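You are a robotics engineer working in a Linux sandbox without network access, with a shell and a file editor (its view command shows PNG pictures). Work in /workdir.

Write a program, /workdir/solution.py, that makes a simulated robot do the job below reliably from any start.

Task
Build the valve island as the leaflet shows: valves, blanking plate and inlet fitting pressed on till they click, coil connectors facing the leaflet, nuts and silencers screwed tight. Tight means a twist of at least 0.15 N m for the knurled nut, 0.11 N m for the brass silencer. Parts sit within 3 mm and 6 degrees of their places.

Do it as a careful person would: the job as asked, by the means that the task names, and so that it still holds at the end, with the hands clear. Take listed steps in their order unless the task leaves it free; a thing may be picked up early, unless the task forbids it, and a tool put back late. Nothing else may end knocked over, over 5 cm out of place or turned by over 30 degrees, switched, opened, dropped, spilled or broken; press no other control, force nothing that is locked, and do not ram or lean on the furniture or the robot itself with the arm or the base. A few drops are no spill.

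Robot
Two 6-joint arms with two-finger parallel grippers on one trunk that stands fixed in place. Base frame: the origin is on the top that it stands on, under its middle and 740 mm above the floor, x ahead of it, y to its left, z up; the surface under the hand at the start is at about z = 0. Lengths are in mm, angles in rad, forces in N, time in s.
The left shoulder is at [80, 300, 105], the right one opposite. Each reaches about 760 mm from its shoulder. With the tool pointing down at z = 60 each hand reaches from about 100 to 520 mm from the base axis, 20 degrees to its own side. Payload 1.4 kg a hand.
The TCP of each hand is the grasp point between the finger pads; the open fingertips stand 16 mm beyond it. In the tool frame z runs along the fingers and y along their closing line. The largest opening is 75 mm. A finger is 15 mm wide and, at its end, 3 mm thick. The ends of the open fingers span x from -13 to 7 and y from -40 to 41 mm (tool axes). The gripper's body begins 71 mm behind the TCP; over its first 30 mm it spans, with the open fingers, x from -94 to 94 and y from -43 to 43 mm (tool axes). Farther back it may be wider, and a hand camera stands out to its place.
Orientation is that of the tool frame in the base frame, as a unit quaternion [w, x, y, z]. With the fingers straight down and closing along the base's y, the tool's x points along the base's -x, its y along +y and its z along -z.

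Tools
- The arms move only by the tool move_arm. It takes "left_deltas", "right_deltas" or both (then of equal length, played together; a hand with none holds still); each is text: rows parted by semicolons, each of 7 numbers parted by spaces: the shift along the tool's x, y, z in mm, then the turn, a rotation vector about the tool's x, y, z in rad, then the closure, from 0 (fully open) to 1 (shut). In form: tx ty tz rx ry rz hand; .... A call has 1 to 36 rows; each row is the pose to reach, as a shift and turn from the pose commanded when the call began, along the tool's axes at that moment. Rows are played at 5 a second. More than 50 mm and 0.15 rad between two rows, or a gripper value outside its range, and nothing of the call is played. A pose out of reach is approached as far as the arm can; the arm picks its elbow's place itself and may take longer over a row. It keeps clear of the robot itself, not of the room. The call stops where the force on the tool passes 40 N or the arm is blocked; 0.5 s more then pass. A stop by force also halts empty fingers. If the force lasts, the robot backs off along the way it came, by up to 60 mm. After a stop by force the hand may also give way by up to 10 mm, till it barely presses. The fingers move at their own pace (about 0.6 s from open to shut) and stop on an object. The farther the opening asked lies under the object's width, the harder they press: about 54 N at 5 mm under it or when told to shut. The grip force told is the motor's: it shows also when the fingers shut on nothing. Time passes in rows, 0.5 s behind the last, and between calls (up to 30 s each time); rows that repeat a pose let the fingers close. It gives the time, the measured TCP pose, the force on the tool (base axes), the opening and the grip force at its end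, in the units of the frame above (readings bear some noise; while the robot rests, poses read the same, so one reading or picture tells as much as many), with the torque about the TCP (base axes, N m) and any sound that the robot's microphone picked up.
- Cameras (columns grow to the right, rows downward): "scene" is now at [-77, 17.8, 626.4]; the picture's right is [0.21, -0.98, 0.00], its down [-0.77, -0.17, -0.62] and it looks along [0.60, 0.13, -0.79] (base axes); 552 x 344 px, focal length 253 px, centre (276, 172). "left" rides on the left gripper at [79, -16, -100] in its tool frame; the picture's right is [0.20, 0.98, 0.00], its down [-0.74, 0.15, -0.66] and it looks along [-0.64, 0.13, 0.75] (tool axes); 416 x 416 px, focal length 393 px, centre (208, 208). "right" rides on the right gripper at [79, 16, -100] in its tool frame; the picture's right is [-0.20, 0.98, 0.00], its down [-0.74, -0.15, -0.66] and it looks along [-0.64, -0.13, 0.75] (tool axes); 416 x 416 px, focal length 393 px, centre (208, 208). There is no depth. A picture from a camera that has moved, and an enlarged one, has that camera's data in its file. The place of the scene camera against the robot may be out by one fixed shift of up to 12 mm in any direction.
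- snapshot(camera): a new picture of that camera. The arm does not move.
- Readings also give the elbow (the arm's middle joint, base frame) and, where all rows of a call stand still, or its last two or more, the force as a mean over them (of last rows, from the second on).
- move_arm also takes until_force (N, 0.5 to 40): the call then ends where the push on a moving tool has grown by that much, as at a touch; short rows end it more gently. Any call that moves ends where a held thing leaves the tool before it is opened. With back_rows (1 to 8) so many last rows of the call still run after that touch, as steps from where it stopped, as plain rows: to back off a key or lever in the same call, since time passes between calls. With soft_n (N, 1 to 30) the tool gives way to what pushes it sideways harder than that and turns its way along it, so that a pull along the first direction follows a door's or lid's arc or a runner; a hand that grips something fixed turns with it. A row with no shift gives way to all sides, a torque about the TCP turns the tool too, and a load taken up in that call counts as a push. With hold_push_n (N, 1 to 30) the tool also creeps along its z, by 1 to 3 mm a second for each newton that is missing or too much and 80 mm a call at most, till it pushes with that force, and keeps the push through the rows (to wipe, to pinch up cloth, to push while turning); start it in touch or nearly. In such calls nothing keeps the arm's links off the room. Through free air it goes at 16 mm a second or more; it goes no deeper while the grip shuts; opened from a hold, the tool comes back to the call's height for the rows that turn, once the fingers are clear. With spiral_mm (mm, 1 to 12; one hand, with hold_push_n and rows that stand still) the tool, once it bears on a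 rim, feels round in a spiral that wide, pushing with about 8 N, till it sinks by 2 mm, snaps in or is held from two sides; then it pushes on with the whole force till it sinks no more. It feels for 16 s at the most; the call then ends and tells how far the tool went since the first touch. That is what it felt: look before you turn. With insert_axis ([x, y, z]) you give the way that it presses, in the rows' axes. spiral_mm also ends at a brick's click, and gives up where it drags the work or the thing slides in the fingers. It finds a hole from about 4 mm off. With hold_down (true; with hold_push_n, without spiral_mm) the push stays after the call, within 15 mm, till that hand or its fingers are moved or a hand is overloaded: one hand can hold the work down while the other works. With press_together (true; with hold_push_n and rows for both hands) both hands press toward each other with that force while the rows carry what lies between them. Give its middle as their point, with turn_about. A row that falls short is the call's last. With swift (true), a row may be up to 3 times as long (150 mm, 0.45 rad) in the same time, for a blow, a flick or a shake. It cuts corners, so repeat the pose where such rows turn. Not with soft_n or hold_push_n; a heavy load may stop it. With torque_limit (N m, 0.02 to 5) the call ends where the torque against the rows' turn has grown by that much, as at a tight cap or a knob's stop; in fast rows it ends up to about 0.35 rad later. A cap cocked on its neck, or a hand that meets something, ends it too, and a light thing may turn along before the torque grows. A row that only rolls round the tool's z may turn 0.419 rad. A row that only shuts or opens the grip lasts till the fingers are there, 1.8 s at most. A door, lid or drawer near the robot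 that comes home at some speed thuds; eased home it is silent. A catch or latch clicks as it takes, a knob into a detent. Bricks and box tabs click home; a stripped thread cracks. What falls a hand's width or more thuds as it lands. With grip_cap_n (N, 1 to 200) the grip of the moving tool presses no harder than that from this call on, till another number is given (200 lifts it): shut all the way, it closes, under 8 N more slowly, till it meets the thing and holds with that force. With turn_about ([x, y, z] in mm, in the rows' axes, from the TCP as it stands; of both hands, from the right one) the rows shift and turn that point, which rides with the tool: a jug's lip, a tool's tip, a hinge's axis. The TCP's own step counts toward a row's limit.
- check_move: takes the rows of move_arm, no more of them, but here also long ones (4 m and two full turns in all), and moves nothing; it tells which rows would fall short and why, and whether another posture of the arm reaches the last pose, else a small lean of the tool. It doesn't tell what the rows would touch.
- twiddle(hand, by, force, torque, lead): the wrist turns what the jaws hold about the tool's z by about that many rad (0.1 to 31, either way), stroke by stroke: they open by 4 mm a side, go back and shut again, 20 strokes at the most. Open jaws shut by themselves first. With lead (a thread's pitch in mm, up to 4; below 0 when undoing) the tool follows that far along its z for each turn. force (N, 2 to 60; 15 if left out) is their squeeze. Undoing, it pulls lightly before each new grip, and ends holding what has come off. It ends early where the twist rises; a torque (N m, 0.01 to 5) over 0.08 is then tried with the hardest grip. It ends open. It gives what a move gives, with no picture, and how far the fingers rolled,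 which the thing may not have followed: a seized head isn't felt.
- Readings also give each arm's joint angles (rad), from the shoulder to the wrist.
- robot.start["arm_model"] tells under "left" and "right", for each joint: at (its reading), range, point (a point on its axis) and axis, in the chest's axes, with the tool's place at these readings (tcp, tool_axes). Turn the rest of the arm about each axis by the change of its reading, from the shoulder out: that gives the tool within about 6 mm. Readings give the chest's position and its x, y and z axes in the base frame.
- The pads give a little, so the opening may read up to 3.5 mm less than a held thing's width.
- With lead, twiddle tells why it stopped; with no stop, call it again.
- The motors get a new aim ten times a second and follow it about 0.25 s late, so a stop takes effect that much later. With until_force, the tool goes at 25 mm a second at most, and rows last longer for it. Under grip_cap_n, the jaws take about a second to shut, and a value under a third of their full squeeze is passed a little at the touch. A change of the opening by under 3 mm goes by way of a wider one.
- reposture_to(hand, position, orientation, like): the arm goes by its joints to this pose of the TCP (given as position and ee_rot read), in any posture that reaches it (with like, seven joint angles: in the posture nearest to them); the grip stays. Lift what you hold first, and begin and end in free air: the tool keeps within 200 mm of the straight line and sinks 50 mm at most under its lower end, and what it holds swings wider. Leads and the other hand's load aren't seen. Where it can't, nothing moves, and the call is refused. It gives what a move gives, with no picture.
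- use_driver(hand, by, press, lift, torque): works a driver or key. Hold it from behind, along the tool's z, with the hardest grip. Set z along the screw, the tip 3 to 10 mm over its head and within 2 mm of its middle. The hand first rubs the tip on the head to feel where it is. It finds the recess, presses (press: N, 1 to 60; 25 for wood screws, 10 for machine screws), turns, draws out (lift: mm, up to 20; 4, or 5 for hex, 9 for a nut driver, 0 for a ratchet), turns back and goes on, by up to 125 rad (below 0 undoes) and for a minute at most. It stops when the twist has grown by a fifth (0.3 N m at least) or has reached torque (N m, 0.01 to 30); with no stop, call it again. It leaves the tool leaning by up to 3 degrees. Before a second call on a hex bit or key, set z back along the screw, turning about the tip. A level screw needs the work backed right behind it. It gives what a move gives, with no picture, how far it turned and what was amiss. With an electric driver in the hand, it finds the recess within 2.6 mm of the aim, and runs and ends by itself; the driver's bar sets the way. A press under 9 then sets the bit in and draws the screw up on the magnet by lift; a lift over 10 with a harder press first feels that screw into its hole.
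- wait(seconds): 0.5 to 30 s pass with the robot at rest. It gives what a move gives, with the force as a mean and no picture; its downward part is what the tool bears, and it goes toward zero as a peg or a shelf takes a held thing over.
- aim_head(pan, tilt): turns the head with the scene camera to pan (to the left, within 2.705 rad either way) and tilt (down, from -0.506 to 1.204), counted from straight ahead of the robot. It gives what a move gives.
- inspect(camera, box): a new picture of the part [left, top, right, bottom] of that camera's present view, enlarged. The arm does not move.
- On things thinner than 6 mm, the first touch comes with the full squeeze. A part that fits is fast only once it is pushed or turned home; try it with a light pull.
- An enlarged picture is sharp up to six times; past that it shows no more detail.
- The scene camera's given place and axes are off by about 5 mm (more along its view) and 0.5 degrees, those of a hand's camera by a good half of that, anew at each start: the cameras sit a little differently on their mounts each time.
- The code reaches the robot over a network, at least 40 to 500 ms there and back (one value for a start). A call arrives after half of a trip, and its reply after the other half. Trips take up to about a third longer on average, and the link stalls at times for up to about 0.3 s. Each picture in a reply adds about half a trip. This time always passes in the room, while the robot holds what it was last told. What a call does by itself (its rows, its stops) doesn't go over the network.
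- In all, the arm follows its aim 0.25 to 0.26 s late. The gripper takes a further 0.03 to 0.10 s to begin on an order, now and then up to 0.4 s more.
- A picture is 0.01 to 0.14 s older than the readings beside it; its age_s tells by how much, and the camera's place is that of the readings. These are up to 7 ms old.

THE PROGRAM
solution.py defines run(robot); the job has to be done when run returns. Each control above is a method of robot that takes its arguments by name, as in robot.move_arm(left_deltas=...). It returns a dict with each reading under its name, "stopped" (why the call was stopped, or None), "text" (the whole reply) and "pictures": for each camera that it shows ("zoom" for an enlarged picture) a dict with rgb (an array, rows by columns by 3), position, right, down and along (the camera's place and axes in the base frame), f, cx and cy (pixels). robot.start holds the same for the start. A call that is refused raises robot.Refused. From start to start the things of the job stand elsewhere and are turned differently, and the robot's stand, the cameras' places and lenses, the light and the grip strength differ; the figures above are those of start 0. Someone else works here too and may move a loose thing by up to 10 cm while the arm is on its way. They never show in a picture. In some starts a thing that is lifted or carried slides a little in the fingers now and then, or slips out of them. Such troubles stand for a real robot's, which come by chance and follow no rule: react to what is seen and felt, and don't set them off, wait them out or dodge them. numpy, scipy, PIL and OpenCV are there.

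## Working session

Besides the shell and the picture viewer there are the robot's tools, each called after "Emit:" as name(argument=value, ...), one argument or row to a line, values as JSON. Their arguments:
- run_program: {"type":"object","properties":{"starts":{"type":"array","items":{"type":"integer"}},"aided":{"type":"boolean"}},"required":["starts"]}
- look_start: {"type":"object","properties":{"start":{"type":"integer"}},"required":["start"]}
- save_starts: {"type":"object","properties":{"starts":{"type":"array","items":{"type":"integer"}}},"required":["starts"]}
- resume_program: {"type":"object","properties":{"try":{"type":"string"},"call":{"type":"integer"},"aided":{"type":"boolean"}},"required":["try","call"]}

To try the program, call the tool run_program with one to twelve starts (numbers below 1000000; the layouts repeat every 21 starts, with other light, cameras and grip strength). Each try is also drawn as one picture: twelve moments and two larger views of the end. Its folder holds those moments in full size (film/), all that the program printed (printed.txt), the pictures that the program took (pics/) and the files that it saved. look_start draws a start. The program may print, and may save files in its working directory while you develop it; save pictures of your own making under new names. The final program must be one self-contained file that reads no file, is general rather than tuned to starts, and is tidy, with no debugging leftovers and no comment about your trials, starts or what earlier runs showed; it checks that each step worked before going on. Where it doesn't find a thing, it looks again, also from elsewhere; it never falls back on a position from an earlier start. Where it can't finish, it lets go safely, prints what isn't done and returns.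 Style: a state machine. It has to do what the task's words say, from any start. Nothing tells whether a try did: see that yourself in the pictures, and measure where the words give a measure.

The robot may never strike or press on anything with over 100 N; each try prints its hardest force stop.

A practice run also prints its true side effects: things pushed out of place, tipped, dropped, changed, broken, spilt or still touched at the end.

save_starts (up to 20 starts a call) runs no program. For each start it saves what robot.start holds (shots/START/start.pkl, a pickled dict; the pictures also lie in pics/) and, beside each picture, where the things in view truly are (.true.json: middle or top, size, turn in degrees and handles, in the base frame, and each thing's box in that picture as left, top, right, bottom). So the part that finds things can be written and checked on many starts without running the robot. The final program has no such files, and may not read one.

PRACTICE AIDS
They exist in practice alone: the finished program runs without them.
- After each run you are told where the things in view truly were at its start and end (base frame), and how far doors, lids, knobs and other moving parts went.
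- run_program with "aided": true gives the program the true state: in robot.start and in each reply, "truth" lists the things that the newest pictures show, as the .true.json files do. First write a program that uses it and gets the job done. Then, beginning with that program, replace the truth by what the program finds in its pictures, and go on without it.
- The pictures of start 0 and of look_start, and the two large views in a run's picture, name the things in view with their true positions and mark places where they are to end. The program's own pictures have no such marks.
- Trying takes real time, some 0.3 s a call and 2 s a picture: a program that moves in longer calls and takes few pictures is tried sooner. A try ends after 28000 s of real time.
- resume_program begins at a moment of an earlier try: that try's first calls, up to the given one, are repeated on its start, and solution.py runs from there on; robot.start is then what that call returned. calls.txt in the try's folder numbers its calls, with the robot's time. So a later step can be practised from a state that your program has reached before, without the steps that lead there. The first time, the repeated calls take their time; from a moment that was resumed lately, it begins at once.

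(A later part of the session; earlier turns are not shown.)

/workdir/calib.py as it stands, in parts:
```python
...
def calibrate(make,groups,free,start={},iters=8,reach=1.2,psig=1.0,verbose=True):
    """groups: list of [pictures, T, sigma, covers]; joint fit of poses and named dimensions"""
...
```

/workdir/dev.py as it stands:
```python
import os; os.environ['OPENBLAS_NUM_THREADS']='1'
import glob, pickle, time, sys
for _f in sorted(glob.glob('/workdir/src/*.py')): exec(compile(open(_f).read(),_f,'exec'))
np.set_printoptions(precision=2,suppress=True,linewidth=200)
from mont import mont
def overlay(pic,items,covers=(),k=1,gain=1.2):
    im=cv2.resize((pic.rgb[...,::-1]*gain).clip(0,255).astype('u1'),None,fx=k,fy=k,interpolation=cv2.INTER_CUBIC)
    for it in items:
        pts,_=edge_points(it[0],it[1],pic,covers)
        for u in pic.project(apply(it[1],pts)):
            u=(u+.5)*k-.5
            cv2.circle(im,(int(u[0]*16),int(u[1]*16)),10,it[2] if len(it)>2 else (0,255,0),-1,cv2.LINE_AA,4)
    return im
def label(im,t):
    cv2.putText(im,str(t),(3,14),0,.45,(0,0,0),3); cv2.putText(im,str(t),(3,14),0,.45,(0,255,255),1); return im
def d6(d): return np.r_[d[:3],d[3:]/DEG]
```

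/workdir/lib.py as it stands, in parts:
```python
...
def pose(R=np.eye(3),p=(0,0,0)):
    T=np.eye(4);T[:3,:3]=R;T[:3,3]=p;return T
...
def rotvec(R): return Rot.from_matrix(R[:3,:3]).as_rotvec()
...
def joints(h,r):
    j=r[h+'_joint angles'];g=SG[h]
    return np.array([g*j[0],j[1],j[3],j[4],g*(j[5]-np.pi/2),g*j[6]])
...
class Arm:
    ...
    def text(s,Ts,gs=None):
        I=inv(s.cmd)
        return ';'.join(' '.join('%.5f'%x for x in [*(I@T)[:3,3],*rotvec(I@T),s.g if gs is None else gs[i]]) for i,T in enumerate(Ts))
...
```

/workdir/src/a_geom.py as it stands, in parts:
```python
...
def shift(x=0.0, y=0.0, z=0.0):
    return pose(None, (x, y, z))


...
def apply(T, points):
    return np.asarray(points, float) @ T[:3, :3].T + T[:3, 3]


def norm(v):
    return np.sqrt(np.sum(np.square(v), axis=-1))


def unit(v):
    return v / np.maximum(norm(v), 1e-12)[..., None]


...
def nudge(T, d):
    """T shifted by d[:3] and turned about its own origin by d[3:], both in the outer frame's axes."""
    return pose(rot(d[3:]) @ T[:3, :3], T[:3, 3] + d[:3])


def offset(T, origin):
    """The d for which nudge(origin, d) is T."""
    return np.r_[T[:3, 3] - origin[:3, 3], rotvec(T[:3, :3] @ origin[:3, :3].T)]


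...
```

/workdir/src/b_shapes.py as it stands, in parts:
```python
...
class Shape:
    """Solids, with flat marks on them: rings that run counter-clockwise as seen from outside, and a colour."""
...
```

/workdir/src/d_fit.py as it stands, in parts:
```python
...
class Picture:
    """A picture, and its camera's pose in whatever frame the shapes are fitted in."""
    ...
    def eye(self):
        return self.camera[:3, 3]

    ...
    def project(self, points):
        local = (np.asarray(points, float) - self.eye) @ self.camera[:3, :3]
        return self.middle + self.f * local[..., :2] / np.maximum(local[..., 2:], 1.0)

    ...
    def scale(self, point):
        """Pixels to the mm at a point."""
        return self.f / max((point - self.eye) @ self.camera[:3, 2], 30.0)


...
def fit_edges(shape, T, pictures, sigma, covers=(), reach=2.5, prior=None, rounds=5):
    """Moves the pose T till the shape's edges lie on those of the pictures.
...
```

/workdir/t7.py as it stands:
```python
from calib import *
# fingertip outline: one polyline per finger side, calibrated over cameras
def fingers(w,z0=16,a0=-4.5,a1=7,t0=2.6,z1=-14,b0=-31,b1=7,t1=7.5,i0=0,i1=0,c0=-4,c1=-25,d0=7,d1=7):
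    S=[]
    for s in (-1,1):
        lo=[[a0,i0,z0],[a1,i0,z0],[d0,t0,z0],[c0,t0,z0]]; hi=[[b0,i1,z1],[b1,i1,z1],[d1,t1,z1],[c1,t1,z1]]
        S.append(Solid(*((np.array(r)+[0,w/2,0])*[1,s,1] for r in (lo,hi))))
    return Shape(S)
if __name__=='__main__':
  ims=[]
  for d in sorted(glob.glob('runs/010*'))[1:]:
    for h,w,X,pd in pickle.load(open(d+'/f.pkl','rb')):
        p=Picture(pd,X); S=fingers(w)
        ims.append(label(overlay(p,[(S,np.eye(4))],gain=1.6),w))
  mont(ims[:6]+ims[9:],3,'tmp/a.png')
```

View /workdir/tmp/a.png

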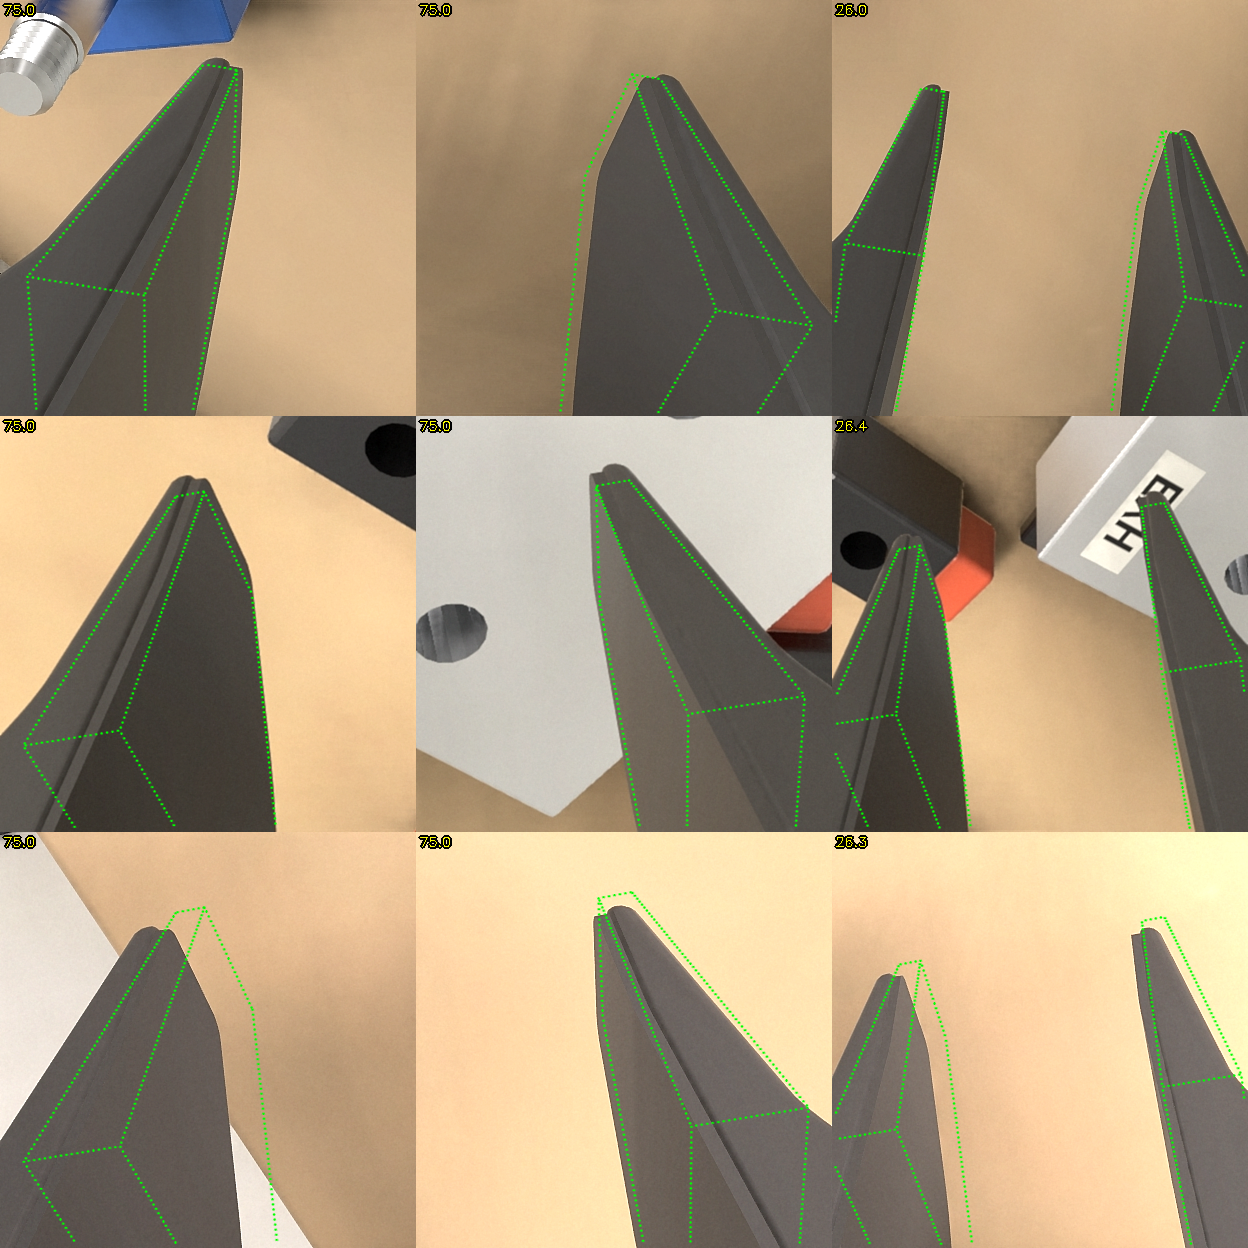

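```bash
cd /workdir
cat > t8.py <<'E'
from calib import *
from t7 import fingers
def F(z0=16,a0=-4.5,a1=7,t0=2.6,z1=-11,b0=-28.3,b1=7,t1=7.,i0=0,i1=0,c0=-4,c1=-22,d0=7,d1=7): return fingers(1000,z0,a0,a1,t0,z1,b0,b1,t1,i0,i1,c0,c1,d0,d1)
G=[]
for d in sorted(glob.glob('runs/010*')):
  for hh in ('left','right'):
    P=[]
    for k,(h,w,X,pd) in enumerate(pickle.load(open(d+'/f.pkl','rb'))):
        if h!=hh: continue
        for s in ((-1,),(1,),(-1,1))[k%3]: P.append(Picture(pd,shift(0,s*(500-w/2),0)@X))
    f=fit_edges(F(),np.eye(4),P,[3,3,3,1e-5,1e-5,1e-5],reach=5,rounds=7); print(f.T[:3,3],f.support)
    G.append([P,f.T,[3,3,3,1e-5,.005,1e-5],()])
calibrate(F,G,'a0 t0 b0 t1 i0 i1 d0'.split()); print(np.array([g[1][:3,3] for g in G]))
E
python3 t8.py
cat > src/e_arm.py <<'E'
# ----------------------------------------------------------------------------------------------------------
# The arms
# ----------------------------------------------------------------------------------------------------------

UPPER_ARM, FOREARM, FOREARM_BEND, WRIST_LINK = 264.0, math.hypot(245, 60), math.atan2(60, 245), 74.0
SHOULDER_OUT, SHOULDER_UP = 20.0, 105.0
WRIST_TO_TCP = np.array([44.0, 0.0, 166.3])
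FULL_OPENING = 75.0

# What separates the true arm from its readings: six joint offsets, a shift and a turn of its foot, and the sag
# of the three pitch joints under their weight.
ERROR_USUAL = np.r_[0, 0, 0, -4 * DEG, 0, 0, -15, 0, 0, np.zeros(6)]
ERROR_SPREAD = np.r_[np.array([1, 1, 1, 3, 1.5, 1.5]) * DEG, 12, 8, 8, np.array([0.4, 0.4, 0.1, 0.4, 0.4, 0.5]) * DEG]


class Trouble(Exception):
    """A step did not work; the state machine decides what to do about it."""


def quaternion_matrix(q):
    q = np.asarray(q, float)
    return rot(unit(q[1:]) * 2 * math.atan2(norm(q[1:]), q[0]))


def matrix_quaternion(T):
    v = rotvec(T)
    return [math.cos(norm(v) / 2), *map(float, unit(v) * math.sin(norm(v) / 2))]


class Arm:
    """One arm. Its joints q are: azimuth, shoulder, elbow, wrist pitch, wrist swing and roll, alike on both sides."""

    def __init__(self, robot, side):
        self.robot, self.side = robot, side
        self.sign = -1 if side == "left" else 1
        self.foot = np.r_[robot.start["arm_model"][side]["point"][0][:2], 0.0]
        ranges = np.array(robot.start["arm_model"][side]["range"])[[0, 1, 3, 4, 5, 6]]
        ranges[0], ranges[4] = np.sort(self.sign * ranges[0]), ranges[4] - math.pi / 2
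        self.low, self.high = ranges.T
        self.errors = ERROR_USUAL.copy()
        self.sightings = []
        self.lag = np.tile(np.array([0.35, 0.95, 0.98, 0.6, 0.72, 0.65]) * DEG, (2, 1))
        self.opening, self.heard = FULL_OPENING, ""
        self.note(robot.start)
        self.aim = self.q.copy()
        self.mount = inv(self.read_pose(self.q)) @ Picture(robot.start["pictures"][side]).camera

    # Kinematics

    def chain(self, q):
        """Shoulder, elbow, wrist and the point where the last two axes meet."""
        pitches = np.array([q[1], q[1] + q[2] - FOREARM_BEND, q[1] + q[2] + q[3]])
        lengths = np.array([UPPER_ARM, FOREARM, WRIST_LINK])
        out = np.cumsum([SHOULDER_OUT, *(lengths * np.sin(pitches))])
        up = np.cumsum([SHOULDER_UP, *(lengths * np.cos(pitches))])
        return self.foot + np.array([out * math.cos(q[0]), out * math.sin(q[0]), up]).T

    def read_pose(self, q):
        """The tool's pose as the robot reckons it from these joints."""
        R = rz(q[0]) @ ry(q[1] + q[2] + q[3]) @ rx(q[4]) @ rz(q[5])
        return pose(R, self.chain(q)[3] + R @ WRIST_TO_TCP)

    def read_joints(self, T):
        x, y, z = T[:3, 3] - T[:3, :3] @ WRIST_TO_TCP - self.foot
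        azimuth = math.atan2(y, x)
        M = rz(-azimuth) @ T[:3, :3]
        pitch = math.atan2(M[0, 2], M[2, 2]) % (2 * math.pi)
        out = math.hypot(x, y) - SHOULDER_OUT - WRIST_LINK * math.sin(pitch)
        up = z - SHOULDER_UP - WRIST_LINK * math.cos(pitch)
        cosine = (out * out + up * up - UPPER_ARM ** 2 - FOREARM ** 2) / (2 * UPPER_ARM * FOREARM)
        if abs(cosine) > 1:
            return None
        bend = math.acos(cosine)
        shoulder = math.atan2(out, up) - math.atan2(FOREARM * math.sin(bend), UPPER_ARM + FOREARM * cosine)
        elbow = bend + FOREARM_BEND
        swing_ = -math.asin(min(1.0, max(-1.0, M[1, 2])))
        return np.array([azimuth, shoulder, elbow, pitch - shoulder - elbow, swing_, math.atan2(M[1, 0], M[1, 1])])

    @staticmethod
    def joint_errors(q, errors):
        upper, fore, hand = math.sin(q[1]), math.sin(q[1] + q[2] - FOREARM_BEND), math.sin(q[1] + q[2] + q[3])
        loads = np.array([upper + 0.5 * (fore - 1) + 0.2 * hand, fore - 1 + 0.4 * hand, hand])
        return errors[:6] + np.array([0, *(errors[12:] * loads), 0, 0])

    def true_pose(self, q, errors=None):
        errors = self.errors if errors is None else errors
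        R = rot(errors[9:12])
        return pose(R, self.foot + errors[6:9] - R @ self.foot) @ self.read_pose(q + self.joint_errors(q, errors))

    def solve(self, T, margin=2 * DEG):
        """The joints that truly bring the tool to T, or None."""
        R = rot(self.errors[9:12])
        q = self.read_joints(inv(pose(R, self.foot + self.errors[6:9] - R @ self.foot)) @ T)
        if q is None:
            return None
        q = q - self.joint_errors(q - self.errors[:6], self.errors)
        return q if self.room(q) >= margin else None

    def room(self, q):
        """How far the joints are from their ends, a straight elbow counting as one."""
        return min((q - self.low).min(), (self.high - q).min(), (q[2] - FOREARM_BEND) / 4)

    def jacobian(self, q, point=(0, 0, 0)):
        """Shift of a point of the tool, and turn of the tool, for each joint."""
        at = shift(*point)
        here = self.true_pose(q) @ at
        return np.array([offset(self.true_pose(q + d) @ at, here) for d in 1e-5 * np.eye(6)]).T / 1e-5

    @property
    def tool(self):
        return self.true_pose(self.q)

    def learn(self, tool, spread):
        """Takes in where the camera says that the tool truly is, and fits the arm's errors to all such sightings."""
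        spread = spread + np.diag(np.array([0.8, 0.8, 0.8, 0.004, 0.004, 0.004]) ** 2)
        others = [s for s in self.sightings if np.abs(s[0] - self.q).max() > 3 * DEG]
        self.sightings = others[:8] + others[8:][-16:] + [(self.q, tool, np.linalg.inv(np.linalg.cholesky(spread)))]

        def misses(scaled):
            errors = ERROR_USUAL + scaled * ERROR_SPREAD
            return np.array([white @ offset(T, self.true_pose(q, errors)) for q, T, white in self.sightings])

        scaled = (self.errors - ERROR_USUAL) / ERROR_SPREAD
        for turn in range(3):
            miss = misses(scaled)
            trust = 1 / np.sqrt(1 + (norm(miss) / 6) ** 2) if turn else np.ones(len(miss))
            J = np.array([((misses(scaled + d) - miss) * trust[:, None]).ravel() / 1e-4
                          for d in 1e-4 * np.eye(len(scaled))]).T
            scaled = scaled - np.linalg.solve(J.T @ J + np.eye(len(scaled)),
                                              J.T @ (miss * trust[:, None]).ravel() + scaled)
        self.errors = ERROR_USUAL + scaled * ERROR_SPREAD

    # Readings and pictures

    def note(self, reply):
        """Keeps a reply's readings. The joints are refined with the tool's position, which is told more finely."""
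        j = reply[self.side + "_joint angles"]
        q = np.array([self.sign * j[0], j[1], j[3], j[4], self.sign * (j[5] - math.pi / 2), self.sign * j[6]])
        told = pose(quaternion_matrix(reply[self.side + "_ee_rot"]), reply[self.side + "_position"])
        here, weight = self.read_pose(q), 1 / np.array([0.07, 0.07, 0.07, 8e-4, 8e-4, 8e-4])
        J = np.array([offset(self.read_pose(q + d), here) * weight for d in 1e-5 * np.eye(6)]).T / 1e-5
        self.q = q + np.linalg.solve(J.T @ J + np.eye(6) / 5e-4 ** 2, J.T @ (offset(told, here) * weight))
        self.width, self.squeeze = reply[self.side + "_gripper_width"], reply[self.side + "_grasp_force"]
        self.force, self.moment = np.array(reply[self.side + "_ft_force"]), np.array(reply[self.side + "_moment"])
        self.text, self.stopped = reply["text"], reply["stopped"]
        self.heard += " ".join(line for line in self.text.lower().splitlines() if re.match("sound|heard", line))

    def picture(self, points=None, margin=0.0):
        """A picture of the hand's camera, enlarged round these points of the base frame if any are given."""
        camera = self.tool @ self.mount
        if points is None:
            return Picture(self.robot.snapshot(camera=self.side)["pictures"][self.side], camera)
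        whole = Picture(self.robot.start["pictures"][self.side], camera)
        reply = self.robot.inspect(camera=self.side, box=zoom_box(whole, points, margin))
        return Picture(reply["pictures"]["zoom"], camera)

    def covers(self, margin=1.0):
        """The hand itself, as something that hides edges from its camera."""
        return [(hand_shape(round(self.width, 1)), self.tool, margin)]

    def find_fingers(self):
        """Finds the camera's true place on the hand from the open fingertips."""
        tool = self.tool
        pictures = [self.picture(apply(tool, [[0, side * self.width / 2, 6]]), 18) for side in (-1, 1)]
        fit = fit_edges(Shape(hand_shape(self.width).solids[:2]), tool, pictures, [3, 3, 3, 1e-5, 1e-5, 1e-5],
                        reach=5, rounds=7)
        if fit.support > 0.4:
            self.mount = inv(fit.T) @ tool @ self.mount
        return fit.support > 0.4

    # Moving

    def anchor(self):
        """Makes the pose that the arm stands in the commanded one, so that the next rows start from a known pose."""
        self.aim = np.clip(self.q, self.low + 0.004, self.high - 0.004)
        T = self.read_pose(self.aim)
        try:
            self.note(self.robot.reposture_to(hand=self.side, position=T[:3, 3].tolist(),
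                                              orientation=matrix_quaternion(T)))
        except self.robot.Refused:
            return False
        return True

    def rows(self, path, openings):
        back = inv(self.read_pose(self.aim))
        steps = [back @ self.read_pose(q) for q in path]
        return "; ".join(" ".join(f"{v:.6f}" for v in (*D[:3, 3], *rotvec(D), 1 - opening / FULL_OPENING))
                         for D, opening in zip(steps, openings))

    def in_steps(self, path, stride=42.0):
        """The path with as many joint postures put between as the length of a row asks for."""
        steps, last = [], self.aim
        for q in path:
            n = 1
            while True:
                between = np.linspace(last, q, n + 1)
                poses = [self.read_pose(b) for b in between]
                moves = np.array([offset(b, a) for a, b in zip(poses, poses[1:])])
                excess = max(norm(moves[:, :3]).max() / stride, norm(moves[:, 3:]).max() / 0.14)
                if excess <= 1:
                    break
                n = max(n + 1, int(n * excess))
            steps += list(between[1:])
            last = q
        return steps

    def play(self, path, opening=None, stride=42.0, **options):
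        """Commands a row of joint postures. False if the arm was stopped or fell short."""
        steps = self.in_steps([np.clip(q, self.low + 0.004, self.high - 0.004) for q in path], stride)
        wanted = np.atleast_1d(self.opening if opening is None else opening).clip(0, FULL_OPENING)
        openings = np.r_[wanted, np.full(len(steps) - len(wanted), wanted[-1])]
        for i in range(0, len(steps), 36):
            rows = self.rows(steps[i:i + 36], openings[i:i + 36])
            self.note(self.robot.move_arm(**{self.side + "_deltas": rows}, **options))
            self.aim, self.opening = steps[i:i + 36][-1], float(openings[i:i + 36][-1])
            short = self.stopped or "out of reach" in self.text
            if short or "hold_push_n" in options:
                self.anchor()
            if short:
                return False
        return True

    def run_up(self, q, back, point):
        """A joint offset that takes a point of the tool back by a vector and moves every joint by some degrees."""
        J = self.jacobian(q, point)[:3]
        wish = np.array([1.5, 3, 3, 3, 3, 3]) * DEG
        tries = np.array(list(itertools.product((-1, 1), repeat=6))) * wish
        tries += (back - tries @ J.T) @ (np.linalg.pinv(J * wish).T * wish)
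        merit = np.minimum(np.abs(tries / wish), 1).sum(1) - 0.15 * np.abs(tries / wish).max(1)
        merit -= [20 * max(0.0, 1.2 - self.room(q + d) / DEG) for d in tries]
        return tries[merit.argmax()]

    def land(self, q, back, point=(0, 0, 0), opening=None):
        """Comes to rest at q from a vector back of it.

        Friction makes small moves jump. A joint that runs steadily into its end stops a known angle short, so all
        joints are given a run-up and are sent that much farther.
        """
        run = self.run_up(q, np.asarray(back, float), point)
        way, which = -np.sign(run), ((run < 0).astype(int), np.arange(6))
        lead = way * self.lag[which]
        path = [q + run] * 2 + [q + lead + share * run for share in (0.9, 0.7, 0.5, 0.375, 0.25, 0.125, 0, 0)]
        if not self.play(path, opening):
            return False
        short = way * (q - self.q)
        steady = (np.abs(run) > DEG) & (np.abs(short) < 0.8 * DEG)
        self.lag[which] = (self.lag[which] + 0.45 * short * steady).clip(0.1 * DEG, 1.8 * DEG)
        return True

    def line(self, start, end, step=12.0):
        """Joint postures along the straight way between two true poses of the tool, or None."""
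        d = offset(end, start)
        n = int(max(norm(d[:3]) / step, norm(d[3:]) / 0.1)) + 1
        path = [self.solve(nudge(start, d * (i + 1) / n), 0.3 * DEG) for i in range(n)]
        return None if any(q is None for q in path) else path

    def follow(self, path, **options):
        """Plays a path with each joint sent ahead by what friction holds it back."""
        moves = np.diff([self.q, *path], axis=0)
        return self.play(list(path + np.clip(moves / (0.4 * DEG), -1, 1) * self.lag.mean(0) * 0.85), **options)

    def grip(self, openings, force=200.0):
        """Moves the fingers through these openings while the joints rest where they are."""
        return self.play([self.q] * len(openings), openings, grip_cap_n=force)


E
cat >> src/d_fit.py <<'E'
def zoom_box(whole, points, margin):
    """The part of a camera's whole view that holds the points and a margin in mm, enlarged six times at most."""
    points = np.atleast_2d(points)
    pixels = whole.project(points)
    grow = margin * whole.scale(points.mean(0))
    low, high = (pixels.min(0) - grow).clip(0, whole.size), (pixels.max(0) + grow).clip(0, whole.size)
    half = whole.size / 2 * np.clip(((high - low) / whole.size).max(), 1 / 6, 1)
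    centre = ((low + high) / 2).clip(half, whole.size - half)
    return [int(round(v)) for v in (*(centre - half), *(centre + half))]


E
```

```text
[-0.72  0.13 -3.21] 0.5825123152709359
[-0.13 -0.55 -2.66] 0.5380894800483675
[ 1.27  0.56 -0.77] 0.4954954954954955
[ 0.85 -0.16  2.17] 0.5355191256830601
[ 0.06 -0.7  -5.26] 0.5419847328244275
[ 2.27 -1.29 -4.66] 0.46562123039806996
a0=-3.95(0.06) t0=3.65(0.19) b0=-30.82(0.14) t1=7.66(0.03) i0=-0.13(0.01) i1=0.55(0.01) d0=5.01(0.52)
[[-0.94  0.13 -3.53]
 [-0.4  -0.56 -3.02]
 [ 1.02  0.56 -1.11]
 [ 0.46 -0.22  1.89]
 [-0.31 -0.6  -5.39]
 [ 2.05 -1.27 -5.04]]
```

```bash
cd /workdir; ls -la . src runs; wc -l src/*
```

```text
.:
total 96
drwxr-xr-x  9 agent agent 4096 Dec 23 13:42 .
drwxr-xr-x 22 root  root  4096 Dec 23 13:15 ..
drwxr-xr-x  2 agent agent 4096 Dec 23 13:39 __pycache__
-rw-r--r--  1 agent agent 2046 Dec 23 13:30 calib.py
-rw-r--r--  1 agent agent  854 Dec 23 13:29 dev.py
-rw-r--r--  1 agent agent 4023 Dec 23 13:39 lib.py
-rw-r--r--  1 agent agent  582 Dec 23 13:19 mont.py
drwxr-xr-x  2 agent agent 4096 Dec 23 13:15 pics
-rw-r--r--  1 agent agent 1320 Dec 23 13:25 rect.py
drwxr-xr-x 19 agent agent 4096 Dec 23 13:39 runs
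drwxr-xr-x 25 agent agent 4096 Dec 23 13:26 shots
-rw-r--r--  1 agent agent 1285 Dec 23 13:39 solution.py
drwxr-xr-x  2 agent agent 4096 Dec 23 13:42 src
drwxr-xr-x  3 agent agent 4096 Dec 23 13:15 start0
-rw-r--r--  1 agent agent 1450 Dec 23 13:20 t1.py
-rw-r--r--  1 agent agent  972 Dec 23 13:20 t2.py
-rw-r--r--  1 agent agent 2057 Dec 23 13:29 t3.py
-rw-r--r--  1 agent agent 2975 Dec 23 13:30 t4.py
-rw-r--r--  1 agent agent 1157 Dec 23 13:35 t5.py
-rw-r--r--  1 agent agent 2001 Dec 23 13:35 t6.py
-rw-r--r--  1 agent agent  708 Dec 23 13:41 t7.py
-rw-r--r--  1 agent agent  710 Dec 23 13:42 t8.py
drwxr-xr-x  2 agent agent 4096 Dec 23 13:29 tmp

runs:
total 76
drwxr-xr-x 19 agent agent 4096 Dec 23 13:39 .
drwxr-xr-x  9 agent agent 4096 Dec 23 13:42 ..
drwxr-xr-x  3 agent agent 4096 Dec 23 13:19 002_start1
drwxr-xr-x  4 agent agent 4096 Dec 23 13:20 003_start0
drwxr-xr-x  4 agent agent 4096 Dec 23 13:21 004_start0
drwxr-xr-x  4 agent agent 4096 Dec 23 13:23 005_start0
drwxr-xr-x  4 agent agent 4096 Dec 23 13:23 005_start1
drwxr-xr-x  4 agent agent 4096 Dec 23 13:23 005_start2
drwxr-xr-x  4 agent agent 4096 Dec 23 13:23 005_start3
drwxr-xr-x  4 agent agent 4096 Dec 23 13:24 006_start6
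drwxr-xr-x  4 agent agent 4096 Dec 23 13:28 008_start12
drwxr-xr-x  4 agent agent 4096 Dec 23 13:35 009_start12
drwxr-xr-x  4 agent agent 4096 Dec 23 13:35 009_start2
drwxr-xr-x  4 agent agent 4096 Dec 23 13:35 009_start23
drwxr-xr-x  4 agent agent 4096 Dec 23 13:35 009_start33
drwxr-xr-x  4 agent agent 4096 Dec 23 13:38 010_start12
drwxr-xr-x  4 agent agent 4096 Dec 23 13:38 010_start2
drwxr-xr-x  4 agent agent 4096 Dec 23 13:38 010_start6
drwxr-xr-x  4 agent agent 4096 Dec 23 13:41 011_start12

src:
total 48
drwxr-xr-x 2 agent agent  4096 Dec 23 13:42 .
drwxr-xr-x 9 agent agent  4096 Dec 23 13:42 ..
-rw-r--r-- 1 agent agent  2546 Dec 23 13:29 a_geom.py
-rw-r--r-- 1 agent agent  4566 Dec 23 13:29 b_shapes.py
-rw-r--r-- 1 agent agent  9901 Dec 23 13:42 d_fit.py
-rw-r--r-- 1 agent agent 13697 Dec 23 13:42 e_arm.py
  103 src/a_geom.py
  101 src/b_shapes.py
  200 src/d_fit.py
  266 src/e_arm.py
  670 total
```

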